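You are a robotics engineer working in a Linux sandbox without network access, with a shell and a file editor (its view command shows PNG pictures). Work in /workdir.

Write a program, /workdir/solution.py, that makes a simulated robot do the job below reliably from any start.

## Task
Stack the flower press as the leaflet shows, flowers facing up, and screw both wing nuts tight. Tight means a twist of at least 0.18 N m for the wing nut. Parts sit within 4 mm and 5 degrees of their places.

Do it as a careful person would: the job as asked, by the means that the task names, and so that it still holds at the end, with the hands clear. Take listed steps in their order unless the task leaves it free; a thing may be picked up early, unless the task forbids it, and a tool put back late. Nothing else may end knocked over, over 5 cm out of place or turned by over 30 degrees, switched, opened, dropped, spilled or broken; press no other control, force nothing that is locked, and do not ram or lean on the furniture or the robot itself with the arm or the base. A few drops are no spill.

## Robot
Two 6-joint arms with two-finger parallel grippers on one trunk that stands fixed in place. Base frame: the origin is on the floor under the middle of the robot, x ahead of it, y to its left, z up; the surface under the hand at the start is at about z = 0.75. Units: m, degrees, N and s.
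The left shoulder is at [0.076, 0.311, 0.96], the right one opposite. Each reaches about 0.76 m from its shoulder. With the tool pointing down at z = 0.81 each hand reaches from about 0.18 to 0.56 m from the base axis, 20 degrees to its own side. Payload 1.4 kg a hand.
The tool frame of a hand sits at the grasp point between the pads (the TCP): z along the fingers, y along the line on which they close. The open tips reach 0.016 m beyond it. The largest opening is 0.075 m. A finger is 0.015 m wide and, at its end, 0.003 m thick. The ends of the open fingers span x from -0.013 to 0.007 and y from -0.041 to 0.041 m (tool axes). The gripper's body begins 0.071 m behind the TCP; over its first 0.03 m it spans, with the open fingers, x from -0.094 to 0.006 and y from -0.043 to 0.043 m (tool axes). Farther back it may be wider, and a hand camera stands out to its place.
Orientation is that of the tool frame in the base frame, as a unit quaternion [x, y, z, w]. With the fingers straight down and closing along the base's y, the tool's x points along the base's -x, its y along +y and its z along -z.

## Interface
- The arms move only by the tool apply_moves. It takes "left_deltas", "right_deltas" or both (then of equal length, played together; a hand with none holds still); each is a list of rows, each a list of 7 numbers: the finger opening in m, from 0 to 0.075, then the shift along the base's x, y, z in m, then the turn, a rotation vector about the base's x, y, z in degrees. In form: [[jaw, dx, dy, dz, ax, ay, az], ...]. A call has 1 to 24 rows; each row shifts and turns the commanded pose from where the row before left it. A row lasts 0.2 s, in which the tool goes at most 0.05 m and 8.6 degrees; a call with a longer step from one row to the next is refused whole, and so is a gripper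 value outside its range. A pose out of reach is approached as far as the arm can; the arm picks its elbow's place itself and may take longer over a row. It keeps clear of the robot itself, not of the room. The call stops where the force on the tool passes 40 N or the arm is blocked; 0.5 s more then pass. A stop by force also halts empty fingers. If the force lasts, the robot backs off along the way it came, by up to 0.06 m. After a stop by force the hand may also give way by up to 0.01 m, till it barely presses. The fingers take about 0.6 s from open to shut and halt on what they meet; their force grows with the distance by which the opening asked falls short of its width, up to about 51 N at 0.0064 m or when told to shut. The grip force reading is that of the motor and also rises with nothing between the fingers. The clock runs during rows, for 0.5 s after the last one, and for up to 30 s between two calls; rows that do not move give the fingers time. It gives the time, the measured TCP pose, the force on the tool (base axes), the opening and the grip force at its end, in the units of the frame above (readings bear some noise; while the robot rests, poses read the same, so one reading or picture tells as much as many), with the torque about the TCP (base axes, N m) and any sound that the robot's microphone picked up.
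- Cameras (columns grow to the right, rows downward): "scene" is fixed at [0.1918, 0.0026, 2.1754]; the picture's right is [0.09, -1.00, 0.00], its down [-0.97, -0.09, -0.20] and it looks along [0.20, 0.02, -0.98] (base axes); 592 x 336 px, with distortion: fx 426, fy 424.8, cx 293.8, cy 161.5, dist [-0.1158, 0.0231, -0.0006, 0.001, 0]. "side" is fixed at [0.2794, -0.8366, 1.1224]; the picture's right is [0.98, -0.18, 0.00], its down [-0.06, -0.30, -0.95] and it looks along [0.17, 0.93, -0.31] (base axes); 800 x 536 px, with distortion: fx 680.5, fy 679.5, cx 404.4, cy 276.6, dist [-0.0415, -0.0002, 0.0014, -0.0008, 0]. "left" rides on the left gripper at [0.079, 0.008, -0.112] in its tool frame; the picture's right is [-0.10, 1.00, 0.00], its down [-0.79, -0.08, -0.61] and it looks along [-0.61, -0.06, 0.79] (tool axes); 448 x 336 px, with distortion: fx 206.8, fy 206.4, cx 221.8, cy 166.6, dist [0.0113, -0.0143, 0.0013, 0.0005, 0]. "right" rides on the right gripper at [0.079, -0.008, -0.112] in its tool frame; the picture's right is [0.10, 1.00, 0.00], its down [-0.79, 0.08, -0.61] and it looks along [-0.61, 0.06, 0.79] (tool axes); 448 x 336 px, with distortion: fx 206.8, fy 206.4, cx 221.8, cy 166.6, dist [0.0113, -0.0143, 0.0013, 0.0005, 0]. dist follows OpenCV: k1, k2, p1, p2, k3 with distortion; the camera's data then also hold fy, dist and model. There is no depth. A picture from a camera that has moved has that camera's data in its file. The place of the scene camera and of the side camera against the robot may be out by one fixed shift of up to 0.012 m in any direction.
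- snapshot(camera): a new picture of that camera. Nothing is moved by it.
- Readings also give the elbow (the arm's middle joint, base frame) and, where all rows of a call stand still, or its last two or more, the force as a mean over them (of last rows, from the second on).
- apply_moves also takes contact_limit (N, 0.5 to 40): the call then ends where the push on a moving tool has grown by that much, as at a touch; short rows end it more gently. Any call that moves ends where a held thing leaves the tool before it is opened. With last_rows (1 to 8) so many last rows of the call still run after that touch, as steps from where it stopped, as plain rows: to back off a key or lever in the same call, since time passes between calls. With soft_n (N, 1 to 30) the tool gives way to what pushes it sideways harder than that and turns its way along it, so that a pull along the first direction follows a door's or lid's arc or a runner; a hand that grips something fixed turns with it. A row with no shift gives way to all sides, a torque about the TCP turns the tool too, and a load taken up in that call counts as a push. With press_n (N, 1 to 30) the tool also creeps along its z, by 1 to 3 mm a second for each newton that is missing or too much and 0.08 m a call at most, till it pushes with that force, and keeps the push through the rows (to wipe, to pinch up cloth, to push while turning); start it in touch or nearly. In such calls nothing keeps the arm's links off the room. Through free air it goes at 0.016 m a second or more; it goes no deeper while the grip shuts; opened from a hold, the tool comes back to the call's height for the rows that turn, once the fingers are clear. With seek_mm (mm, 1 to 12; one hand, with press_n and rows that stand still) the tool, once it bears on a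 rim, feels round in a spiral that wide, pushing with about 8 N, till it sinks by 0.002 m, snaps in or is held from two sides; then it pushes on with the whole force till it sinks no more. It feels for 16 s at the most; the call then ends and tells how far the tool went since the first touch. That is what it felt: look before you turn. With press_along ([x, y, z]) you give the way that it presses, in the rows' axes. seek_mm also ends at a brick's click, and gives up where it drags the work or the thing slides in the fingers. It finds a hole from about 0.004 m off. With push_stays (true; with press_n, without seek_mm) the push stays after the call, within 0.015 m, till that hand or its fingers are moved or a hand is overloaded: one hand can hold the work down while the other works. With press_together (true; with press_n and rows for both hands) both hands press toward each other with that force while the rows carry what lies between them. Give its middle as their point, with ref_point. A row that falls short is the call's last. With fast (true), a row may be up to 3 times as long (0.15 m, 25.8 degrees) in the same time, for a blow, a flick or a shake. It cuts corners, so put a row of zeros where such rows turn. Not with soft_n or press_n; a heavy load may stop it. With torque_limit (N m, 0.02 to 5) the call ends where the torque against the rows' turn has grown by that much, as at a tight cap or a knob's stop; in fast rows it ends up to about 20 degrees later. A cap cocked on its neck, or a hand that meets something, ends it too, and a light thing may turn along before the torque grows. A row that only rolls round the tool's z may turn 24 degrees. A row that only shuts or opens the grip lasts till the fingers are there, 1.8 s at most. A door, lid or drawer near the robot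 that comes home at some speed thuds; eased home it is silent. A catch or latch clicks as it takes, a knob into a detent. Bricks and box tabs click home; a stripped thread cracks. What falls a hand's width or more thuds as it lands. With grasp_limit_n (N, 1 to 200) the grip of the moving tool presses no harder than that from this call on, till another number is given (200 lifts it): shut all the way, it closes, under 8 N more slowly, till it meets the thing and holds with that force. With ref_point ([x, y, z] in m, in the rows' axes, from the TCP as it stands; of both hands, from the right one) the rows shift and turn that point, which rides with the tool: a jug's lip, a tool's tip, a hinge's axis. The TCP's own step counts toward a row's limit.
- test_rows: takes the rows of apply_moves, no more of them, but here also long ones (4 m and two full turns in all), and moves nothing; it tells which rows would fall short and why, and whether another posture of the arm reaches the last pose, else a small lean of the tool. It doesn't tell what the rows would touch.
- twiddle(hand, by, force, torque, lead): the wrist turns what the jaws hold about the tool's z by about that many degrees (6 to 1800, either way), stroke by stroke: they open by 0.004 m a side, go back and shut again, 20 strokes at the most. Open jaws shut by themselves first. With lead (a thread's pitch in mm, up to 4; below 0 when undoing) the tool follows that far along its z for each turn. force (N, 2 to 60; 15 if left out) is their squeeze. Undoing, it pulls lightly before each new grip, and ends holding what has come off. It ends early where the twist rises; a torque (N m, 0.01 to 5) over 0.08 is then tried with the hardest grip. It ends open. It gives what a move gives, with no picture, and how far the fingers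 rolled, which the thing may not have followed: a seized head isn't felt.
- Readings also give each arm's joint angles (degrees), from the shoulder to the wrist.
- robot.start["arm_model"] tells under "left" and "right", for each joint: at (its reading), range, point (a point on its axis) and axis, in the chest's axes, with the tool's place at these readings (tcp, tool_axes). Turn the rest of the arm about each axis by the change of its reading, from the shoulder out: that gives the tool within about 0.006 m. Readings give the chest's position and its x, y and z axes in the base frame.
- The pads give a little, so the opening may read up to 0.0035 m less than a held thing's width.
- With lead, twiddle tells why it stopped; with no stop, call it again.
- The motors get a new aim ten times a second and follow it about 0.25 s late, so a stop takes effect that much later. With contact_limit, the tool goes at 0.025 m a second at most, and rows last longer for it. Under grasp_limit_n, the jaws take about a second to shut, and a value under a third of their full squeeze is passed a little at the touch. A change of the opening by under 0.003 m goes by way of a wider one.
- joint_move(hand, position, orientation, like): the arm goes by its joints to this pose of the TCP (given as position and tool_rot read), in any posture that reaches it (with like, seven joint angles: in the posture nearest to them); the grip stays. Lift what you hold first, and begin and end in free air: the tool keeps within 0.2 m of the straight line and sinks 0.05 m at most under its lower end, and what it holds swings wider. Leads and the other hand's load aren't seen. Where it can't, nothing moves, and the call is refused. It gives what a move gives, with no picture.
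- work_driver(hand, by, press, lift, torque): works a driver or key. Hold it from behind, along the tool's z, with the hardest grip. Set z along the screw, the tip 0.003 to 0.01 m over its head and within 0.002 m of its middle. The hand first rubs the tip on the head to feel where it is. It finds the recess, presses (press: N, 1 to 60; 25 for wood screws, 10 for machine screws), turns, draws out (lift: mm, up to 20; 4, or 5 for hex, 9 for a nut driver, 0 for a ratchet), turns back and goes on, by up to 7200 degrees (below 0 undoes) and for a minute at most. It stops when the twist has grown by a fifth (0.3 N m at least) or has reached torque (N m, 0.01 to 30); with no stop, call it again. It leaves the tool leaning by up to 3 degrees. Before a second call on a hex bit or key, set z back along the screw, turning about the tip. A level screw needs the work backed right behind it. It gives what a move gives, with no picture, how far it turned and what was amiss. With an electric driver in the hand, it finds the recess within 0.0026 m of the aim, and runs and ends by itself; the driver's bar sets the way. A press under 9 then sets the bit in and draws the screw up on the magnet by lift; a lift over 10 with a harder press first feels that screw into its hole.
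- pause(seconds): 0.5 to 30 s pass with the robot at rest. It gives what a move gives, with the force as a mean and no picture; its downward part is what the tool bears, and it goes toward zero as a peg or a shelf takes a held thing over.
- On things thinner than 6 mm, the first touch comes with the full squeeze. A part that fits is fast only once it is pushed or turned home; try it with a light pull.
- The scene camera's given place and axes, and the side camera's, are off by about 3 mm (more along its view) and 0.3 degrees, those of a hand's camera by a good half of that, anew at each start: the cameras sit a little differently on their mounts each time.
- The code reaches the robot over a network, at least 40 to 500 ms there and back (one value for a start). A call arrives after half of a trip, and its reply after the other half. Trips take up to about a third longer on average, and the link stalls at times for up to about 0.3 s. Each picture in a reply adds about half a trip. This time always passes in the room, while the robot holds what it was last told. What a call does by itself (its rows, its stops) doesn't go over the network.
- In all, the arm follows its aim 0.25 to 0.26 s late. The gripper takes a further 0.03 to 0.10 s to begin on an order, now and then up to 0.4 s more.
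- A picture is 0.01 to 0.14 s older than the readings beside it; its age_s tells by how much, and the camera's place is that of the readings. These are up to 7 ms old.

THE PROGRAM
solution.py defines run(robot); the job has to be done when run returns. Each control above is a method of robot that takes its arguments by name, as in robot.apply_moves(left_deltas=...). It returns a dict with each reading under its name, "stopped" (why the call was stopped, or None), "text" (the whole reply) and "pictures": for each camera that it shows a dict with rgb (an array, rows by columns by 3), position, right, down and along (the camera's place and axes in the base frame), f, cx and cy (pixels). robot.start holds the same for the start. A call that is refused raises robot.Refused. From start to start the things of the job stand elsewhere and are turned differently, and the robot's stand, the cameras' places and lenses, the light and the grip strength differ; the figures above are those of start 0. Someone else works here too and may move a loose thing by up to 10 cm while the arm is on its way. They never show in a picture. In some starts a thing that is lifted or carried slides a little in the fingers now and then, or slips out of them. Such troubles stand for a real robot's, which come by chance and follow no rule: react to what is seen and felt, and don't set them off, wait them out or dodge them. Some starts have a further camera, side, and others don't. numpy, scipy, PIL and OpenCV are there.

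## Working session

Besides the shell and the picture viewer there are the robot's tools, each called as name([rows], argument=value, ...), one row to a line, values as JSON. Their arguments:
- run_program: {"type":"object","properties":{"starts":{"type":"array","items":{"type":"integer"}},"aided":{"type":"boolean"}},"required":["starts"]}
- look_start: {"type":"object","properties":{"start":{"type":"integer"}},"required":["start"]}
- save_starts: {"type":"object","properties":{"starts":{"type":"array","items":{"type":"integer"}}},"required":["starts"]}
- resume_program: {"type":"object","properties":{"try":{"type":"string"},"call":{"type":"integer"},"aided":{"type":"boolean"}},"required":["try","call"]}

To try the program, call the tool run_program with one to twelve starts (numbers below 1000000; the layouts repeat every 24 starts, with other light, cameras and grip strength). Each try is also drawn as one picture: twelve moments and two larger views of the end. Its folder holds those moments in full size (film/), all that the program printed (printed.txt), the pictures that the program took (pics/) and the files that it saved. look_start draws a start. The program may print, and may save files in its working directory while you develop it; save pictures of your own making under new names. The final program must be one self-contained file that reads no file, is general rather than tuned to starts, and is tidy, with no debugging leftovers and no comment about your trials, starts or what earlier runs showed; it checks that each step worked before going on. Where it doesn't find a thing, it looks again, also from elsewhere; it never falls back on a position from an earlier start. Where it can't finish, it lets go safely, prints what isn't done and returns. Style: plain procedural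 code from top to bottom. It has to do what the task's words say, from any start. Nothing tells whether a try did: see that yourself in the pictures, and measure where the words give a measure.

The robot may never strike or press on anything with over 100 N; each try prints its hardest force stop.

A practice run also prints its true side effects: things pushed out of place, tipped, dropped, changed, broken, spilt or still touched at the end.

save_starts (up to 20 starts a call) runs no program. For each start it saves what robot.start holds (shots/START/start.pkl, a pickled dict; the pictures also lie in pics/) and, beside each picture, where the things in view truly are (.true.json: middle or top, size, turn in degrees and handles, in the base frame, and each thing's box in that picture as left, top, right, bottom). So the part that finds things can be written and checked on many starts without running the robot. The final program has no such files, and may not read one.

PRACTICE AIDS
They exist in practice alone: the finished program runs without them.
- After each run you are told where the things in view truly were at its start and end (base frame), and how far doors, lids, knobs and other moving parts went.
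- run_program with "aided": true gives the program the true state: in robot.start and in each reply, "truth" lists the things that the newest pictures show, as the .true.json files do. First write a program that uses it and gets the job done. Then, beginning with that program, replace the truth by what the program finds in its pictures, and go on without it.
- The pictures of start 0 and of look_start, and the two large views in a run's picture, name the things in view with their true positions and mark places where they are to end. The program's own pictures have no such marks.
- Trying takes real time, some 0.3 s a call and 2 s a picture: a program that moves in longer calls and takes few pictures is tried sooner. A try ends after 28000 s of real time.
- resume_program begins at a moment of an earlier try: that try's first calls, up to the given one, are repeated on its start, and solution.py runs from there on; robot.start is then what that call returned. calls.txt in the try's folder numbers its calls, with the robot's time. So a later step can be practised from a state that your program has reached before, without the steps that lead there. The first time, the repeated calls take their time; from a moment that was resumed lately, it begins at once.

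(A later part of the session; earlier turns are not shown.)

View /workdir/view/a.png

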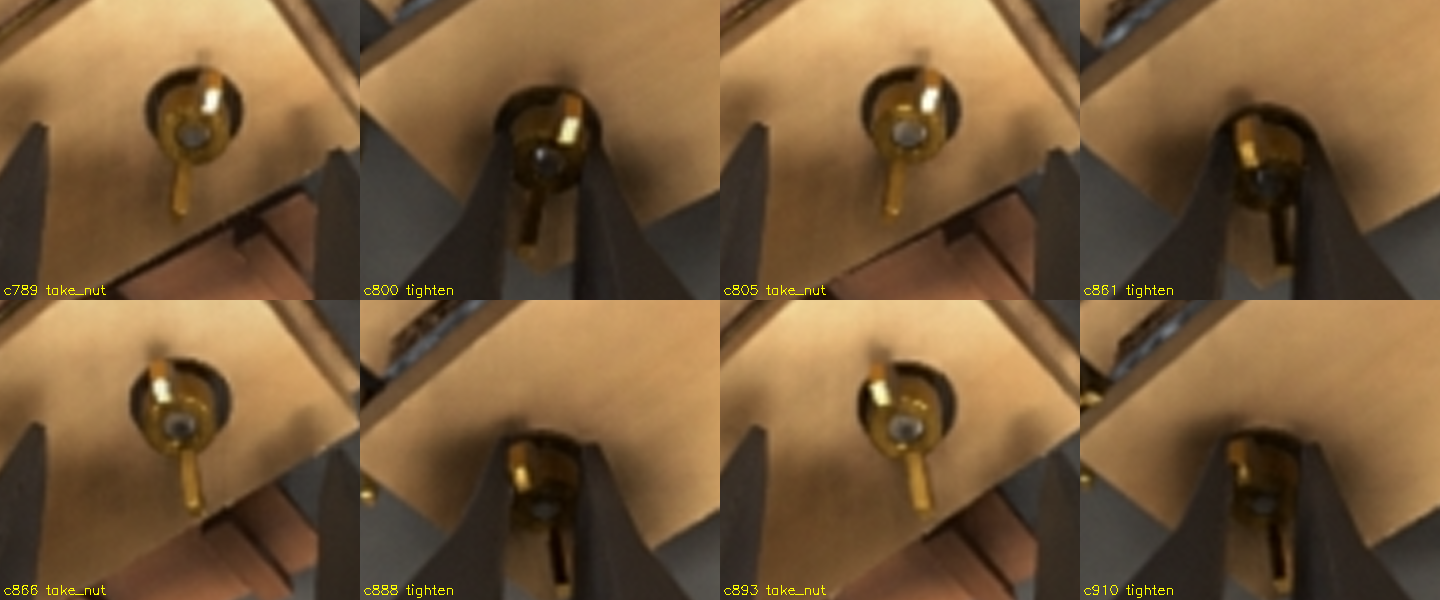

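```bash
cd /workdir; wc -l src/*.py; cat src/10_core.py
```

```text
  369 src/10_core.py
  323 src/20_vision.py
   84 src/25_table.py
   93 src/27_small.py
  105 src/30_calib.py
  255 src/40_handle.py
  115 src/45_arrange.py
  184 src/50_stack.py
  212 src/60_fasten.py
  173 src/65_screw.py
   84 src/80_run.py
   38 src/95_dev.py
 2035 total
"""Stack the flower press, put on the washers and tighten the wing nuts.

Lengths are in metres and angles in degrees, unless a name says otherwise. A pose is a
4 x 4 matrix. The pose of a part is that of the middle of its top face, x along its length.
"""
import itertools

import cv2
import numpy as np
from scipy import ndimage
from scipy.spatial.transform import Rotation

SIDE = {'left': 1, 'right': -1}
PARTNER = {'left': 'right', 'right': 'left'}
TABLE = 0.75
REST_PLATE, REST_TOP, BASE_TOP = TABLE + 0.005, TABLE + 0.012, TABLE + 0.015
BOLT_X = 0.085
BOLT_HEIGHT = 0.040
THREAD_PITCH = 0.001
TIGHT, HOLD_DOWN = 0.4, 27
GRIP_X = -0.078
HOLE_RADIUS = 0.004
RINGS = {'washer': (0.01, 0.0033, 0.002), 'nut': (0.007, 0.003, 0.008)}
WING = [(0.0055, -0.003), (0.0045, 0.001), (0.013, 0.009), (0.0165, 0.004)]
WIDTHS = {'plate': (0.05, 0.061), 'bolt': (0.0015, 0.009), 'washer': (0.015, 0.022), 'nut': (0.009, 0.016)}
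BLOTTERS = ('pink', 'yellow', 'blue')
LEAFLET_ORDER = ('spacer', 'pink', 'spacer', 'yellow', 'spacer', 'blue', 'spacer', 'board')
SIZE = {'base': (0.22, 0.08, 0.015), 'board': (0.22, 0.058, 0.012), 'spacer': (0.2, 0.056, 0.003),
        **{colour: (0.2, 0.056, 0.002) for colour in BLOTTERS}}

UPPER_ARM, FOREARM, ELBOW_STRAIGHT = 0.264, 0.25224, np.radians(13.76)
WRIST_TO_TCP = np.array([0.044, 0.0, 0.1663])
JOINT_STIFFNESS = np.array([80, 80, 80, 10, 10, 10])
OPEN, TIP = 0.075, 0.016
# Centre and radius of balls round the hand's camera, the gripper's body and the wrist.
HAND_BALLS = np.array([(0.079, 0, -0.112, 0.025), (-0.085, 0.04, -0.085, 0.02), (-0.085, -0.04, -0.085, 0.02),
                       (0, 0.04, -0.085, 0.02), (0, -0.04, -0.085, 0.02), (-0.044, 0, -0.24, 0.08)])
FINGER_BALLS = np.array([(x, y * side, z, 0.006) for side in (1, -1)
                         for x, y, z in ((0, 0.02, 0.012), (-0.02, 0.022, -0.008), (-0.04, 0.022, -0.028))])
# Azimuth toward the arm's own side, radius and pitch of the views that cover the table.
SWEEP = ((-42, 0.42, 0), (-30, 0.64, 25), (-5, 0.4, 0), (0, 0.63, 25), (-50, 0.27, -10), (30, 0.45, 0))

state = {}


class Trouble(Exception):
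    """A step did not work out."""


# ---------------------------------------------------------------- geometry

def shift(x=0.0, y=0.0, z=0.0):
    pose = np.eye(4)
    pose[:3, 3] = x, y, z
    return pose


def spin(axis, radians):
    pose = np.eye(4)
    i, j = (axis + 1) % 3, (axis + 2) % 3
    pose[i, i] = pose[j, j] = np.cos(radians)
    pose[j, i] = np.sin(radians)
    pose[i, j] = -pose[j, i]
    return pose


def turn(degrees):
    return spin(2, np.radians(degrees))


def twist(motion):
    """The pose for a shift and a rotation vector in radians."""
    pose = shift(*motion[:3])
    pose[:3, :3] = Rotation.from_rotvec(motion[3:]).as_matrix()
    return pose


def untwist(pose):
    return np.r_[pose[:3, 3], Rotation.from_matrix(pose[:3, :3]).as_rotvec()]


def adjoint(pose):
    rotation = pose[:3, :3]
    return np.block([[rotation, np.cross(pose[:3, 3], rotation, axisb=0, axisc=0)], [np.zeros((3, 3)), rotation]])


def spread(mm, degrees):
    """Standard deviations for a twist."""
    return np.r_[np.ones(3) * mm / 1000, np.radians(np.ones(3) * degrees)]


def inverse(pose):
    return np.linalg.inv(pose)


def apply(pose, points):
    return np.asarray(points) @ pose[:3, :3].T + pose[:3, 3]


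def wrap(degrees, period=360):
    return (degrees + period / 2) % period - period / 2


def yaw_of(pose):
    return np.degrees(np.arctan2(-pose[0, 1], pose[1, 1]))


def level(pose, z):
    return shift(*pose[:2, 3], z) @ turn(yaw_of(pose))


def distance(a, b):
    """The horizontal distance between two poses."""
    return np.linalg.norm(a[:2, 3] - b[:2, 3])


def hang(heading, pitch=0.0, roll=0.0):
    """The tool pointing down, its camera behind; pitch leans the fingers ahead, roll to the left."""
    return turn(heading) @ spin(0, np.radians(roll)) @ spin(1, np.radians(180 - pitch))


def corners(part, margin=0.0):
    length, width, thickness = SIZE[part['kind']]
    x, y = length / 2 + margin, width / 2 + margin
    top = [(x, y), (-x, y), (-x, -y), (x, -y)]
    return apply(part['at'], [(*point, z) for z in (0, -thickness) for point in top])


def depth_inside(part, points):
    """How far points lie inside the footprint of a part; below 0 outside."""
    local = apply(inverse(level(part['at'], 0)), points)[..., :2]
    beyond = np.abs(local) - np.array(SIZE[part['kind']][:2]) / 2
    return -np.linalg.norm(np.maximum(beyond, 0), axis=-1) - np.minimum(beyond.max(-1), 0)


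def face_points(part, fraction=(1.0, 1.0), count=(21, 7)):
    x, y = (np.linspace(-0.5, 0.5, n) * f * s for n, f, s in zip(count, fraction, SIZE[part['kind']]))
    return apply(part['at'], [(i, j, 0) for i in x for j in y])


# ---------------------------------------------------------------- the arms' kinematics

def shoulder(hand):
    return np.array([0.06, 0.3 * SIDE[hand], 0.96])


def forward(hand, joints):
    azimuth, lift, elbow, wrist, sway, roll = joints
    return (shift(*shoulder(hand)) @ spin(2, azimuth) @ shift(x=0.02) @ spin(1, lift) @ shift(z=UPPER_ARM)
            @ spin(1, elbow - ELBOW_STRAIGHT) @ shift(z=FOREARM) @ spin(1, wrist + ELBOW_STRAIGHT)
            @ shift(z=0.074) @ spin(0, -sway) @ spin(2, -roll) @ shift(*WRIST_TO_TCP))


def backward(hand, pose):
    """Joint angles in radians for a pose, or an array of poses; out of reach the elbow comes out straight."""
    x, y, z = np.moveaxis(pose[..., :3, 3] - pose[..., :3, :3] @ WRIST_TO_TCP - shoulder(hand), -1, 0)
    azimuth = np.arctan2(y, x)
    cos, sin = np.cos(azimuth)[..., None], np.sin(azimuth)[..., None]
    ahead, left = cos * pose[..., 0, :] + sin * pose[..., 1, :], cos * pose[..., 1, :] - sin * pose[..., 0, :]
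    slope = np.arctan2(ahead[..., 2], pose[..., 2, 2]) % (2 * np.pi)
    out, up = np.hypot(x, y) - 0.02 - 0.074 * np.sin(slope), z - 0.074 * np.cos(slope)
    bend = np.arccos(np.clip((out ** 2 + up ** 2 - UPPER_ARM ** 2 - FOREARM ** 2) / (2 * UPPER_ARM * FOREARM), -1, 1))
    lift = np.arctan2(out, up) - np.arctan2(FOREARM * np.sin(bend), UPPER_ARM + FOREARM * np.cos(bend))
    elbow = bend + ELBOW_STRAIGHT
    return np.stack([azimuth, lift, elbow, slope - lift - elbow, np.arcsin(left[..., 2]),
                     -np.arctan2(left[..., 0], left[..., 1])], -1)


# An arm's errors: joint offsets, sag of four joints, a shift of the tool, a twist of the camera
# on its mount, and the pixels by which bright faces bloom in its pictures.
ERROR_SPREAD = np.r_[np.radians([1.5, 1.5, 2, 4, 3, 3, 1, 1, 1, 1]), [0.005] * 3, spread(2.5, 0.25), 0.4]
MIDDLE_JOINTS = np.radians([0, 10, 100, 70, 0, 0])


def joint_errors(joints, errors):
    lift, elbow, wrist, sway, roll = joints[1:]
    hand_lever = np.sin(lift + elbow + wrist)
    fore_lever = np.sin(lift + elbow - ELBOW_STRAIGHT) - 1 + 0.4 * hand_lever
    levers = [np.sin(lift) + 0.6 * fore_lever, fore_lever, hand_lever, np.sin(sway)]
    return errors[:6] + np.r_[0, errors[6:10] * levers, 0]


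def arm_shift(hand, errors):
    bent = MIDDLE_JOINTS + joint_errors(MIDDLE_JOINTS, errors)
    return shift(*(forward(hand, MIDDLE_JOINTS) - forward(hand, bent))[:3, 3] + errors[10:13])


def true_pose(hand, reading, errors=None):
    errors = state['errors'][hand] if errors is None else errors
    joints = backward(hand, reading)
    bent = forward(hand, joints + joint_errors(joints, errors))
    return arm_shift(hand, errors) @ bent @ inverse(forward(hand, joints)) @ reading


def joints_for(hand, pose):
    """What the joints read when the tool truly is at this pose."""
    errors = state['errors'][hand]
    joints = backward(hand, inverse(state['shift'][hand]) @ pose)
    return joints - joint_errors(joints - joint_errors(joints, errors), errors)


def wall_gap(poses):
    return state['wall'] - (poses[..., 1, :3] @ HAND_BALLS[:, :3].T + HAND_BALLS[:, 3]).max(-1) - poses[..., 1, 3]


def ease(hand, poses):
    """By how many degrees the joints stay inside their working range; below 0 a pose is out of reach."""
    joints = np.degrees(backward(hand, inverse(state['shift'][hand]) @ poses))
    margin = np.minimum(joints - [-100, -50, 34, -80, -78, -110], [100, 110, 160, 80, 78, 110] - joints).min(-1)
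    return np.minimum(margin, 1000 * wall_gap(poses))


def azimuth_of(hand, pose):
    x, y = pose[:2, 3] - shoulder(hand)[:2]
    return np.degrees(np.arctan2(y, x))


def radius_of(hand, pose):
    return np.linalg.norm(pose[:2, 3] - shoulder(hand)[:2])


# ---------------------------------------------------------------- moving

def reading_of(hand):
    pose = shift(*state['reply'][hand + '_position'])
    pose[:3, :3] = Rotation.from_quat(state['reply'][hand + '_tool_rot']).as_matrix()
    return pose


def tool_at(hand):
    return true_pose(hand, reading_of(hand))


def aim_of(hand):
    return true_pose(hand, state['command'][hand])


def width_of(hand):
    return state['reply'][hand + '_width']


def follow(hand, poses, **options):
    """Play true tool poses, one a row. Returns why the robot stopped early, or None."""
    commands = [state['command'][hand]] + [forward(hand, joints_for(hand, pose)) for pose in poses]
    rows = []
    for old, new in zip(commands, commands[1:]):
        step = np.r_[new[:3, 3] - old[:3, 3], np.degrees(untwist(new @ inverse(old))[3:])]
        count = int(max(np.linalg.norm(step[:3]) / 0.048, np.linalg.norm(step[3:]) / 8.4)) + 1
        rows += [[state['jaw'][hand], *(step / count).tolist()]] * count
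    state['command'][hand] = commands[-1]
    for first in range(0, len(rows), 24):
        state['reply'] = state['robot'].apply_moves(**{hand + '_deltas': rows[first:first + 24]}, **options)
        if state['reply']['stopped']:
            state['command'][hand] = reading_of(hand)
            break
    return state['reply']['stopped']


def to_polar(hand, pose):
    centre = apply(pose, -WRIST_TO_TCP) - shoulder(hand)
    azimuth, heading = np.degrees(np.arctan2(centre[1], centre[0])), yaw_of(pose)
    local = turn(-heading) @ pose
    pitch, roll = np.arctan2(local[0, 2], -local[0, 0]), np.arcsin(local[2, 1])
    return np.array([azimuth, np.hypot(*centre[:2]), pose[2, 3], wrap(heading - azimuth), *np.degrees([pitch, roll])])


def from_polar(hand, polar):
    azimuth, radius, z, heading, pitch, roll = polar
    pose = hang(azimuth + heading, pitch, roll)
    pose[:3, 3] = shoulder(hand) + turn(azimuth)[:3, 0] * radius + pose[:3, :3] @ WRIST_TO_TCP
    pose[2, 3] = z
    return pose


def eased(count):
    t = np.arange(1, count + 1) / count
    return t ** 3 * (10 - 15 * t + 6 * t * t)


def path(hand, start, goal, speed=0.2, least=3):
    """A smooth way that swings the wrist round the shoulder, so that it stays in reach."""
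    a, b = to_polar(hand, start), to_polar(hand, goal)
    swing = np.linalg.norm((b - a)[3:] + [b[0] - a[0], 0, 0])
    seconds = max(np.linalg.norm((goal - start)[:3, 3]) / speed, swing / (200 * speed)) * 1.9
    return [from_polar(hand, a + (b - a) * t) for t in eased(max(least, int(np.ceil(seconds / 0.2))))]


def move(hand, *goals, speed=0.2, jaw=None, settle=0):
    if jaw is not None:
        state['jaw'][hand] = jaw
    poses = [aim_of(hand)]
    for goal in goals:
        poses += path(hand, poses[-1], goal, speed)
    stopped = follow(hand, poses[1:] + poses[-1:] * settle)
    if stopped:
        raise Trouble(f'the {hand} arm was stopped: {stopped}')


def within_reach(hand, pose, margin=0):
    """The pose, drawn in toward the shoulder as far as the elbow needs."""
    polar = to_polar(hand, pose)
    while polar[1] > 0.25 and np.degrees(joints_for(hand, from_polar(hand, polar))[2]) < 30 + margin:
        polar[1] -= 0.002
    return from_polar(hand, polar)


def raised(hand, pose, by):
    return within_reach(hand, shift(z=by) @ pose)


def travel(hand, goal, height=0.86, speed=0.2, jaw=None, settle=2):
    """Go up, across and down."""
    stops = [raised(hand, pose, height - pose[2, 3]) for pose in (aim_of(hand), goal) if pose[2, 3] < height - 0.005]
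    move(hand, *stops, goal, speed=speed, jaw=jaw, settle=settle)


def nudge(pose, goal, actual, gain=1.0):
    """Correct a pose by the way from actual to goal."""
    moved = twist(np.r_[0, 0, 0, gain * untwist(goal @ inverse(actual))[3:]]) @ pose
    moved[:3, 3] = pose[:3, 3] + gain * (goal - actual)[:3, 3]
    return moved


def steer(hand, goal, speed=0.1, gain=1.0):
    """Move the command by the way that the tool still has to go."""
    move(hand, nudge(aim_of(hand), goal, tool_at(hand), gain), speed=speed, settle=1)


def trim(hand, goal, tolerance=0.0015):
    """Work off what the soft joints leave of a move, unless the tool has come to bear on something."""
    for _ in range(4):
        error = untwist(inverse(goal) @ tool_at(hand))
        there = np.linalg.norm(error[:3]) < tolerance and np.linalg.norm(error[3:]) < np.radians(0.8)
        if there or (tool_at(hand) - aim_of(hand))[2, 3] > 0.013:
            break
        steer(hand, goal, gain=0.8)


def bearing_down(hand, pose, force):
    """The aim at which the soft joints press the fingertips straight down, while the tool is held at a pose."""
    joints = joints_for(hand, pose)
    heights = [apply(forward(hand, joints + step), (0, 0, TIP))[2] for step in np.eye(7, 6) * 1e-5]
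    levers = (np.array(heights[:6]) - heights[6]) / 1e-5
    return true_pose(hand, forward(hand, joints - force * levers / JOINT_STIFFNESS))


def set_jaw(hand, opening, **options):
    state['jaw'][hand] = opening
    follow(hand, [aim_of(hand)], **options)
    return width_of(hand)


def park(hand):
    """Swing an arm out of the scene camera's view, keeping off the wall."""
    poses = [from_polar(hand, (azimuth * SIDE[hand], 0.24, 0.99, -20 * SIDE[hand], 0, 0)) for azimuth in (50, 40, 30, 20)]
    goal = next((pose for pose in poses if wall_gap(pose) > 0.015), poses[-1])
    if np.linalg.norm((goal - aim_of(hand))[:3, 3]) > 0.03:
        travel(hand, goal, settle=0)


def begin(robot):
    state.update(robot=robot, reply=robot.start, scene_twist=np.zeros(6), wall=0.5, stack=[], held=None,
                 loose={'washer': [], 'nut': []}, nuts={}, retry=0,
                 errors={hand: np.zeros(len(ERROR_SPREAD)) for hand in SIDE},
                 shift={hand: np.eye(4) for hand in SIDE}, jaw={hand: OPEN for hand in SIDE})
    state['command'] = {hand: reading_of(hand) for hand in SIDE}
    state['mount'] = {hand: inverse(reading_of(hand)) @ given_pose(robot.start['pictures'][hand]) for hand in SIDE}
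```

```bash
cd /workdir; cat src/20_vision.py src/25_table.py
```

```text
# ---------------------------------------------------------------- pictures

def given_pose(picture):
    pose = shift(*picture['position'])
    pose[:3, :3] = Rotation.from_matrix(np.array([picture[axis] for axis in ('right', 'down', 'along')]).T).as_matrix()
    return pose


def camera_on(hand, tool, errors=None):
    errors = state['errors'][hand] if errors is None else errors
    return tool @ state['mount'][hand] @ twist(errors[13:19])


def project(view, points):
    local = apply(inverse(view['at']), points)
    depth = np.maximum(local[..., 2], 1e-3)
    x, y = local[..., 0] / depth, local[..., 1] / depth
    lens = view['lens']
    k1, k2, p1, p2, k3 = lens.get('dist', np.zeros(5))
    r2 = np.minimum(x * x + y * y, 2.5)
    radial = 1 + r2 * (k1 + r2 * (k2 + r2 * k3))
    u = x * radial + 2 * p1 * x * y + p2 * (r2 + 2 * x * x)
    v = y * radial + 2 * p2 * x * y + p1 * (r2 + 2 * y * y)
    return np.stack([lens['f'] * u + lens['cx'], lens.get('fy', lens['f']) * v + lens['cy']], -1)


def sample(image, pixels, border=cv2.BORDER_REPLICATE):
    grid = np.clip(pixels, -999, 9999).astype(np.float32).reshape(len(pixels), -1, 2)
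    return cv2.remap(image, grid, None, cv2.INTER_LINEAR, borderMode=border).reshape(pixels.shape[:-1] + image.shape[2:])


def seen(view, pixels):
    return sample(view['clear'], pixels, cv2.BORDER_CONSTANT) > 0.99


def without(view, *bodies, margin=3):
    """The view, less what these convex bodies (arrays of points) hide."""
    hidden = np.zeros(view['clear'].shape, np.uint8)
    for points in bodies:
        depth = apply(inverse(view['at']), points)[:, 2] - 0.01
        front, behind = np.flatnonzero(depth > 0), np.flatnonzero(depth <= 0)
        if not len(front):
            continue
        cuts = [(points[i] * depth[j] - points[j] * depth[i]) / (depth[j] - depth[i]) for i in front for j in behind]
        pixels = project(view, np.array([*points[front], *cuts]))
        hull = cv2.convexHull(pixels.round().astype(np.int32))
        cv2.fillPoly(hidden, [hull], 1)
        cv2.polylines(hidden, [hull], True, 1, max(1, 2 * margin - 1))
    return {**view, 'clear': view['clear'] * (1 - hidden)}


def gripper_bodies(opening):
    """The fingers and the gripper's body, as points in the tool frame."""
    finger = [(0.004, 0, 0.016), (-0.006, 0, 0.016), (0.004, 0.003, 0.016), (0.004, 0.014, -0.03),
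              (0.004, 0.026, -0.064), (0.004, 0, -0.064), (-0.04, 0.003, -0.028), (-0.088, 0.008, -0.06)]
    body = [(x, y, z) for x in (0.004, -0.094) for y in (-0.045, 0.045) for z in (-0.064, -0.13)]
    return [np.array(body)] + [(np.array(finger) + [0, opening / 2, 0]) * [1, side, 1] for side in (1, -1)]


def arm_bodies(hand):
    """The links of an arm, as points in the base frame."""
    tool = tool_at(hand)
    centre = apply(tool, -WRIST_TO_TCP)
    joints = [shoulder(hand), state['reply'][hand + '_elbow'], centre - 0.074 * tool[:3, 2], centre - [0, 0, 0.11]]
    ball = np.array(list(itertools.product((-0.04, 0.04), repeat=3)))
    links = [np.r_[ball + a, ball + b] for a, b in zip(joints, joints[1:])]
    return links + [apply(tool, body) for body in (*gripper_bodies(OPEN), ball / 2 + state['mount'][hand][:3, 3])]


def take_view(camera):
    picture = state['robot'].snapshot(camera=camera)['pictures'][camera]
    image = picture['rgb'].astype(np.float32)
    clear = np.zeros(image.shape[:2], np.float32)
    clear[2:-2, 2:-2] = 1
    view = {'camera': camera, 'image': image, 'clear': clear, 'bloom': 0.0,
            'lens': {key: picture[key] for key in ('f', 'fy', 'cx', 'cy', 'dist') if key in picture}}
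    if camera not in SIDE:
        view.update(given=given_pose(picture), at=given_pose(picture) @ twist(state['scene_twist']))
        return without(view, *arm_bodies('left'), *arm_bodies('right'), margin=1)
    reading = given_pose(picture) @ inverse(state['mount'][camera])
    tool = true_pose(camera, reading)
    view.update(reading=reading, tool=tool, at=camera_on(camera, tool), bloom=state['errors'][camera][19])
    return without(view, *(apply(tool, body) for body in gripper_bodies(width_of(camera))), margin=5)


def from_above(view, frame, size, step):
    """The picture laid on the xy plane of a frame (rows along x), and where it is valid."""
    x, y = np.meshgrid(*(np.arange(-s / 2, s / 2 + step / 2, step) for s in size), indexing='ij')
    pixels = project(view, apply(frame, np.stack([x, y, 0 * x], -1)))
    return sample(view['image'], pixels), seen(view, pixels)


# ---------------------------------------------------------------- fitting outlines

def outline(kind, step=0.005, holes=True):
    """Points round a part's top face, their outward normals, and the side (4: a hole) of each."""
    length, width, _ = SIZE[kind]
    rows = []
    for side, (nx, ny) in enumerate([(1, 0), (-1, 0), (0, 1), (0, -1)]):
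        half = (width if nx else length) / 2 - 0.004
        for s in np.linspace(-half, half, int(2 * half / step * (1.5 if nx else 1)) + 1):
            rows.append((nx * length / 2 + abs(ny) * s, ny * width / 2 + abs(nx) * s, 0, nx, ny, 0, side))
    if holes and kind != 'base':
        for x, angle in itertools.product((BOLT_X, -BOLT_X), np.arange(12) * np.pi / 6):
            nx, ny = np.cos(angle), np.sin(angle)
            rows.append((x - nx * HOLE_RADIUS, -ny * HOLE_RADIUS, 0, nx, ny, 0, 4))
    rows = np.array(rows)
    return rows[:, :3], rows[:, 3:6], rows[:, 6].astype(int)


def contrast(inside, outside, any_colour):
    """How much an edge stands out; a face counts as brighter than its visible sides and the table."""
    step = inside - outside
    brighter = step.mean(-1)
    return np.where(any_colour, np.maximum(brighter, 0.8 * np.sqrt((step ** 2).mean(-1))), brighter)


def measure_edges(view, pose, model, thickness, reach):
    """Look for each edge point up to reach pixels along its normal; a wide side face counts with both its edges.

    Gives the pixels by which the edge lies outside the model (nan where there is none), their
    derivatives by a twist of the part, and which points are in view.
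    """
    local, local_normals, sides = model
    points, normals = apply(pose, local), local_normals @ pose[:3, :3].T
    pixels = project(view, points)
    moves = np.stack([project(view, points + 1e-4 * axis) - pixels for axis in pose[:3, :3].T], -1) / 1e-4
    along = np.einsum('nij,nj->ni', moves, np.cross([0, 0, 1], local_normals))
    across = np.stack([along[:, 1], -along[:, 0]], -1) / (np.linalg.norm(along, axis=1, keepdims=True) + 1e-9)
    gradient = np.einsum('ni,nij->nj', across, moves)
    flip = np.sign((gradient * local_normals).sum(1, keepdims=True))
    across, gradient = across * flip, gradient * flip

    offsets = np.arange(-reach - 1.25, reach + 1.3, 0.5)
    image = cv2.GaussianBlur(view['image'], (0, 0), 0.5 + reach / 12)
    feet = project(view, points - thickness * pose[:3, 2])
    side_hidden = ((view['at'][:3, 3] - points) * normals).sum(1) < 0
    side_wide = (((feet - pixels) * across).sum(1) > 3.5) & (sides < 4) & (local[:, 2] == 0) & seen(view, feet)
    upper, lower = (sample(image, p[:, None] + across[:, None] * offsets[:, None]) for p in (pixels, feet))
    both = np.prod([np.maximum(contrast(p[:, :-3], p[:, 3:], True) - 3, 0) for p in (upper, lower)], axis=0) ** 0.5
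    strength = contrast(upper[:, :-3], upper[:, 3:], side_hidden[:, None])
    strength = np.where(side_wide[:, None], np.maximum(strength, 0) + 0.7 * both, strength)
    middles = offsets[1:-4] + 0.75
    before, here, after = strength[:, :-2], strength[:, 1:-1], strength[:, 2:]
    peaks = (here >= before) & (here > after) & (here > 5)
    merit = np.where(peaks, np.sqrt(np.clip(here, 0, 60)) * np.exp(-0.8 * (middles / reach) ** 2), 0)
    best = np.arange(len(local)), merit.argmax(1)
    found = middles[best[1]] + 0.25 * (before - after)[best] / np.minimum((before - 2 * here + after)[best], -1e-6)
    visible = seen(view, pixels) & seen(view, pixels + 2 * across) & seen(view, pixels - 2 * across)
    visible &= (sides < 4) | ((gradient * local_normals).sum(1) * HOLE_RADIUS > 2)
    usable = visible & (merit[best] > 0) & seen(view, pixels + across * np.clip(found, -reach, reach)[:, None])
    return np.where(usable, found - view['bloom'], np.nan), np.c_[gradient, np.cross(local, gradient)], visible


def weights_for(misses, scale):
    return np.where(np.isnan(misses), 0, 1 / (1 + (np.nan_to_num(misses) / scale) ** 2) ** 2)


def refine(view, part, freedom, reaches=(6, 4, 2.5, 2.5, 2), pivot=0.0):
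    """Fit a part's pose to the edges in a view. Its 'fit' is the share of the outline that agrees.

    The freedom is that of a twist about a pivot on the part's long axis.
    """
    model = part.get('outline') or outline(part['kind'])
    prior = adjoint(shift(-pivot)).T @ np.diag(freedom ** -2.0) @ adjoint(shift(-pivot))
    pose = part['at']
    for reach in reaches:
        misses, slopes, visible = measure_edges(view, pose, model, SIZE[part['kind']][2], reach)
        step = np.zeros(6)
        for scale in (reach, reach / 2, reach / 3):
            weighted = slopes.T * weights_for(misses - slopes @ step, scale)
            pull = prior @ untwist(inverse(part['at']) @ pose)
            step = np.linalg.solve(weighted @ slopes + prior, weighted @ np.nan_to_num(misses) - pull)
        pose = pose @ twist(step)
    agree = np.abs(np.nan_to_num(misses - slopes @ step, nan=9)) < 1
    sides = [agree[visible & (model[2] == side)] for side in range(5)]
    left = np.nan_to_num(misses - slopes @ step)
    equations = np.c_[slopes, np.ones(len(left)), left] * np.sqrt(weights_for(misses - slopes @ step, 0.7))[:, None]
    return {**part, 'at': pose, 'fit': agree.sum() / max(visible.sum(), 20), 'equations': equations,
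            'sides': np.array([s.mean() if len(s) > 3 else np.nan for s in sides])}


def sound(fit, least=0.75):
    return fit['fit'] > least and not np.any(fit['sides'][:4] < 0.35)


def search(view, parts, pivot, freedom, any_colour=False):
    """The twist about a pivot that lays the outlines of the parts best on the picture."""
    points, normals = [], []
    for part in parts:
        local, local_normals, sides = part.get('outline') or outline(part['kind'], 0.012, holes=False)
        local, local_normals = (np.r_[rows, rows[sides < 2]] for rows in (local, local_normals))
        pose = inverse(pivot) @ part['at']
        points.append(apply(pose, local))
        normals.append(local_normals @ pose[:3, :3].T)
    points, normals = np.concatenate(points), np.concatenate(normals)
    image = cv2.GaussianBlur(view['image'], (0, 0), 1.2)
    dice = np.random.default_rng(0)
    mean, deviation = np.zeros(6), np.diag(freedom)
    for gap in np.linspace(max(0.007, freedom[0]), 0.002, 12):
        tries = mean + dice.standard_normal((400, 6)) @ deviation
        turns = Rotation.from_rotvec(tries[:, 3:]).as_matrix().transpose(0, 2, 1)
        pixels = [project(view, apply(pivot, (points + side * gap * normals) @ turns + tries[:, None, :3]))
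                  for side in (-1, 1)]
        inside, outside = (sample(image, p) for p in pixels)
        evidence = np.clip(contrast(inside, outside, any_colour) / 40, -0.5, 1) * (inside.max(-1) > 90)
        scores = np.where(seen(view, pixels[0]) & seen(view, pixels[1]), evidence, 0.4).sum(1)
        elite = tries[np.argsort(((tries / freedom) ** 2).sum(1) * 0.5 - scores)[:25]]
        mean = elite.mean(0)
        deviation = np.linalg.cholesky(0.85 * np.cov(elite.T) + 0.15 * deviation.T @ deviation).T
    return pivot @ twist(mean) @ inverse(pivot)


# ---------------------------------------------------------------- the whole table

MAP_MIDDLE, MAP_SIZE, MAP_STEP = (0.54, 0.0), (0.72, 1.44), 0.002


def map_pixels(points):
    """Column and row on the map of the table."""
    return ((np.asarray(points)[..., :2] - MAP_MIDDLE + np.array(MAP_SIZE) / 2) / MAP_STEP)[..., ::-1]


def table_map(view, z):
    return from_above(view, shift(*MAP_MIDDLE, z), MAP_SIZE, MAP_STEP)


def rectangles(image, bright):
    """The likeliest places on the map for bright rectangles of the parts' sizes, best first."""
    image = cv2.GaussianBlur(image, (0, 0), 0.7)
    dx, dy = (cv2.Sobel(image, -1, axis, 1 - axis, ksize=1) for axis in (0, 1))
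    tensor = np.dstack([(dx * dx).sum(2), 2 * (dx * dy).sum(2), (dy * dy).sum(2)]).reshape(-1, 3)
    solid = cv2.morphologyEx(bright.astype(np.uint8), cv2.MORPH_CLOSE, np.ones((7, 7)))
    middles = np.flatnonzero(cv2.distanceTransform(solid, cv2.DIST_L2, 3) * MAP_STEP > 0.016)[::2]
    columns, candidates = image.shape[1], []
    for kind in ('base', 'board', 'spacer'):
        points, normals, sides = outline(kind, 0.016, holes=False)
        face = face_points({'kind': kind, 'at': np.eye(4)}, (0.9, 0.65), (5, 3))
        scores, angles = np.zeros(bright.size, np.float32), np.zeros(bright.size)
        for angle in range(0, 180, 2):
            rim, inside = ((apply(turn(angle), p)[:, :2] / MAP_STEP).round().astype(int) @ [columns, 1]
                           for p in (points, face))
            spots = middles[solid.take(middles[:, None] + inside, mode='clip').sum(1) >= len(inside) - 1]
            nx, ny, _ = apply(turn(angle), normals).T
            power = (tensor.take(spots[:, None] + rim, axis=0, mode='clip') * np.c_[nx * nx, nx * ny, ny * ny]).sum(2)
            edge = [np.sqrt(np.clip(power[:, sides == side] / 2500, 0, 1)).mean(1) for side in range(4)]
            score = 0.2 * (edge[0] + edge[1]) + 0.6 * np.sqrt(edge[2] * edge[3])
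            better = score > scores[spots]
            scores[spots[better]], angles[spots[better]] = score[better], angle
        scores = scores.reshape(bright.shape)
        for row, column in np.argwhere((scores > 0.55) & (scores == cv2.dilate(scores, np.ones((7, 7))))):
            x, y = np.array([row, column]) * MAP_STEP + MAP_MIDDLE - np.array(MAP_SIZE) / 2
            pose = shift(x, y, REST_TOP + 0.003) @ turn(angles[row * columns + column])
            candidates.append({'kind': kind, 'at': pose, 'score': scores[row, column]})
    return sorted(candidates, key=lambda candidate: -candidate['score'])


def colour_name(view, part):
    """Which blotter this is, told by its flower; 'spacer' for a plain face."""
    pixels = project(view, face_points(part, (0.72, 0.7), (48, 13)))
    colours = sample(view['image'], pixels)[seen(view, pixels)]
    if len(colours) < 300:
        return None
    paper = np.percentile(colours, 75, axis=0)
    shade = np.log((colours + 8) / (paper + 8))
    tint = shade - shade.mean(1, keepdims=True)
    petals = (np.linalg.norm(tint, axis=1) > 0.12) & (tint[:, 1] < 0.4 * np.abs(tint).max(1)) & (shade.mean(1) < -0.12)
    if petals.mean() < 0.04:
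        return 'spacer'
    red, green, blue = colours[petals].mean(0)
    hue = np.degrees(np.arctan2(np.sqrt(3) * (green - blue), 2 * red - green - blue))
    return 'yellow' if hue > 16 else 'pink' if hue > -45 else 'blue'


def overlap(part, other, margin=0.0):
    return (depth_inside(other, face_points(part)) > -margin).mean()


def light_and_dark(image, valid):
    """Masks of what is bright enough to be a part, and of what is as dark as the table."""
    light = image.max(2)
    rows, columns = (slice(*sorted(map_pixels([(0.34, -0.45), (0.68, 0.45)])[:, i].astype(int))) for i in (1, 0))
    usual = np.percentile(light[rows, columns][valid[rows, columns]], 40)
    ground = cv2.morphologyEx(cv2.blur(light, (7, 7)), cv2.MORPH_OPEN, np.ones((91, 91)))
    dark = light < 1.25 * np.clip(ground, 0.85 * usual, 1.2 * usual) + 8
    pale = cv2.morphologyEx((~dark | ~valid).astype(np.uint8), cv2.MORPH_CLOSE, np.ones((5, 5)))
    leaflet_and_walls = (cv2.morphologyEx(pale, cv2.MORPH_OPEN, np.ones((81, 81)))
                         & cv2.morphologyEx(pale & valid, cv2.MORPH_OPEN, disc(0.095))) > 0
    return ~dark & valid & ~leaflet_and_walls, dark & valid


def find_parts(view):
    """The base, the board and the plates that a view of the whole table shows."""
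    image, valid = table_map(view, REST_TOP + 0.003)
    bright, dark = light_and_dark(image, valid)
    candidates = rectangles(image, bright)
    for part in candidates:
        local, normals, _ = outline(part['kind'], 0.01, holes=False)
        part['apart'] = sample(dark.astype(np.float32), map_pixels(apply(part['at'], local + 0.012 * normals))).mean()
    found = []
    for kind, least_score, least_apart in (('base', 0.72, 0.6), ('spacer', 0.85, 0.7), ('board', 0.62, 0.2),
                                           ('spacer', 0.75, 0.55)):
        fits = []
        for part in candidates:
            if part['kind'] != kind or part['score'] < least_score or part['apart'] < least_apart:
                continue
            if any(overlap(part, other) > (0.5 if other['kind'] == 'base' else 0.75) for other in found):
                continue
            fit = refine(view, part, spread([5, 5, 0.1], [0.1, 0.1, 3]), (2, 1.5, 1.5))
            if kind == 'spacer':
                found.append(fit)
            elif kind == 'base' or colour_name(view, fit) not in BLOTTERS:
                fits.append(fit)
        if fits:
            found.append(max(fits, key=lambda fit: fit['score'] - 0.12 * np.any(fit['sides'][:2] < 0.2)))
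    bare = without(view, *(corners(part) for part in found if part['kind'] == 'board'), margin=2)
    found = [{**part, 'kind': colour_name(bare, part)} if part['kind'] == 'spacer' else part for part in found]
    for part in found:
        part['covered'] = any(other['kind'] == 'board' and other is not part and overlap(other, part, 0.004) > 0
                              for other in found if part['kind'])
    return [part for part in found if part['kind']]


def map_points(pixels):
    return np.asarray(pixels)[..., ::-1] * MAP_STEP + MAP_MIDDLE - np.array(MAP_SIZE) / 2


def map_grid():
    rows, columns = (round(size / MAP_STEP) + 1 for size in MAP_SIZE)
    x, y = np.moveaxis(map_points(np.dstack(np.meshgrid(np.arange(columns), np.arange(rows)))), -1, 0)
    return np.dstack([x, y, np.full(x.shape, TABLE)])


def disc(diameter):
    return cv2.getStructuringElement(cv2.MORPH_ELLIPSE, (int(diameter / MAP_STEP) | 1,) * 2)


def shade_and_tint(image):
    shade = np.log(image + 8)
    return shade.mean(-1), shade - shade.mean(-1, keepdims=True)


def oddness(image, ground):
    """How unlike its background each pixel is."""
    (shade, tint), (ground_shade, ground_tint) = shade_and_tint(image), shade_and_tint(ground)
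    return np.hypot(shade - ground_shade, 3 * np.linalg.norm(tint - ground_tint, axis=-1))


def table_colour(view):
    """The map of a view, where it shows anything, and where that is of the table's colour."""
    image, valid = table_map(view, TABLE + 0.005)
    image = cv2.GaussianBlur(image, (0, 0), 1)
    dark = light_and_dark(image, valid)[1]
    x, y, _ = np.moveaxis(map_grid(), -1, 0)
    tint = shade_and_tint(image)[1]
    usual = np.median(tint[dark & (np.abs(x - 0.52) < 0.16) & (np.abs(y) < 0.4)], axis=0)
    return image, valid, dark & (np.linalg.norm(tint - usual, axis=2) < 0.1)


def find_edges(view):
    """Note the table's near edge, and its left edge, where the wall stands."""
    _, valid, like_table = table_colour(view)
    labels, _ = ndimage.label(cv2.morphologyEx(like_table.astype(np.uint8), cv2.MORPH_OPEN, disc(0.016)))
    wide = (labels > 0) & (np.bincount(labels.ravel())[labels] * MAP_STEP ** 2 > 0.02)
    x, y, _ = np.moveaxis(map_grid(), -1, 0)
    across, along = np.abs(x - 0.56) < 0.18, (np.abs(y) > 0.15) & (np.abs(y + 0.06) < 0.36)
    state['wall'] = max(state['wall'], y[0, (wide & across).sum(0) > 0.35 * (valid & across).sum(0) + 10][-1])
    state['near_edge'] = x[(wide & along).sum(1) > 0.2 * (valid & along).sum(1) + 5, 0][0]


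def odd_map(view):
    """How unlike bare table each place on the map looks; 1 where it is hidden or off the table."""
    image, valid, like_table = table_colour(view)
    weight = cv2.GaussianBlur(like_table.astype(np.float32), (0, 0), 10) + 1e-6
    odd = oddness(image, cv2.GaussianBlur(image * like_table[..., None], (0, 0), 10) / weight[..., None])
    x, y, _ = np.moveaxis(map_grid(), -1, 0)
    odd[(weight < 0.05) | ~valid | (x < state['near_edge']) | (y > state['wall'] - 0.01)] = 1
    return np.minimum(odd, 1)


def footprint(part, margin):
    return depth_inside(part, map_grid()) > -margin


def bare_table(*views):
    """Where one of the views shows bare table and no wing nut is known to stand."""
    bare = np.any([odd_map(view) < 0.3 for view in views], axis=0)
    bare = cv2.morphologyEx(bare.astype(np.uint8), cv2.MORPH_CLOSE, disc(0.007)) > 0
    for nut in state['loose']['nut']:
        bare &= np.linalg.norm(map_grid() - nut['at'][:3, 3], axis=2) > 0.024
    return bare


def free_places(kind, bare, least):
    """Poses for a part on the bare table, and the gap that each leaves to other things."""
    room = cv2.distanceTransform(bare.astype(np.uint8), cv2.DIST_L2, 3) * MAP_STEP
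    middles = map_grid()[::3, ::4][room[::3, ::4] > SIZE[kind][1] / 2 + least]
    middles = middles[middles[:, 0] < 0.66] + [0, 0, SIZE[kind][2]]
    points = face_points({'kind': kind, 'at': np.eye(4)}, count=(15, 5))
    places, gaps = [], []
    for yaw in range(0, 180, 6):
        gap = sample(room, map_pixels(middles[:, None] + apply(turn(yaw), points)), cv2.BORDER_CONSTANT).min(1)
        poses = np.tile(turn(yaw), ((gap > least).sum(), 1, 1))
        poses[:, :3, 3] = middles[gap > least]
        places.append(poses)
        gaps.append(gap[gap > least])
    return np.concatenate(places), np.concatenate(gaps)
```

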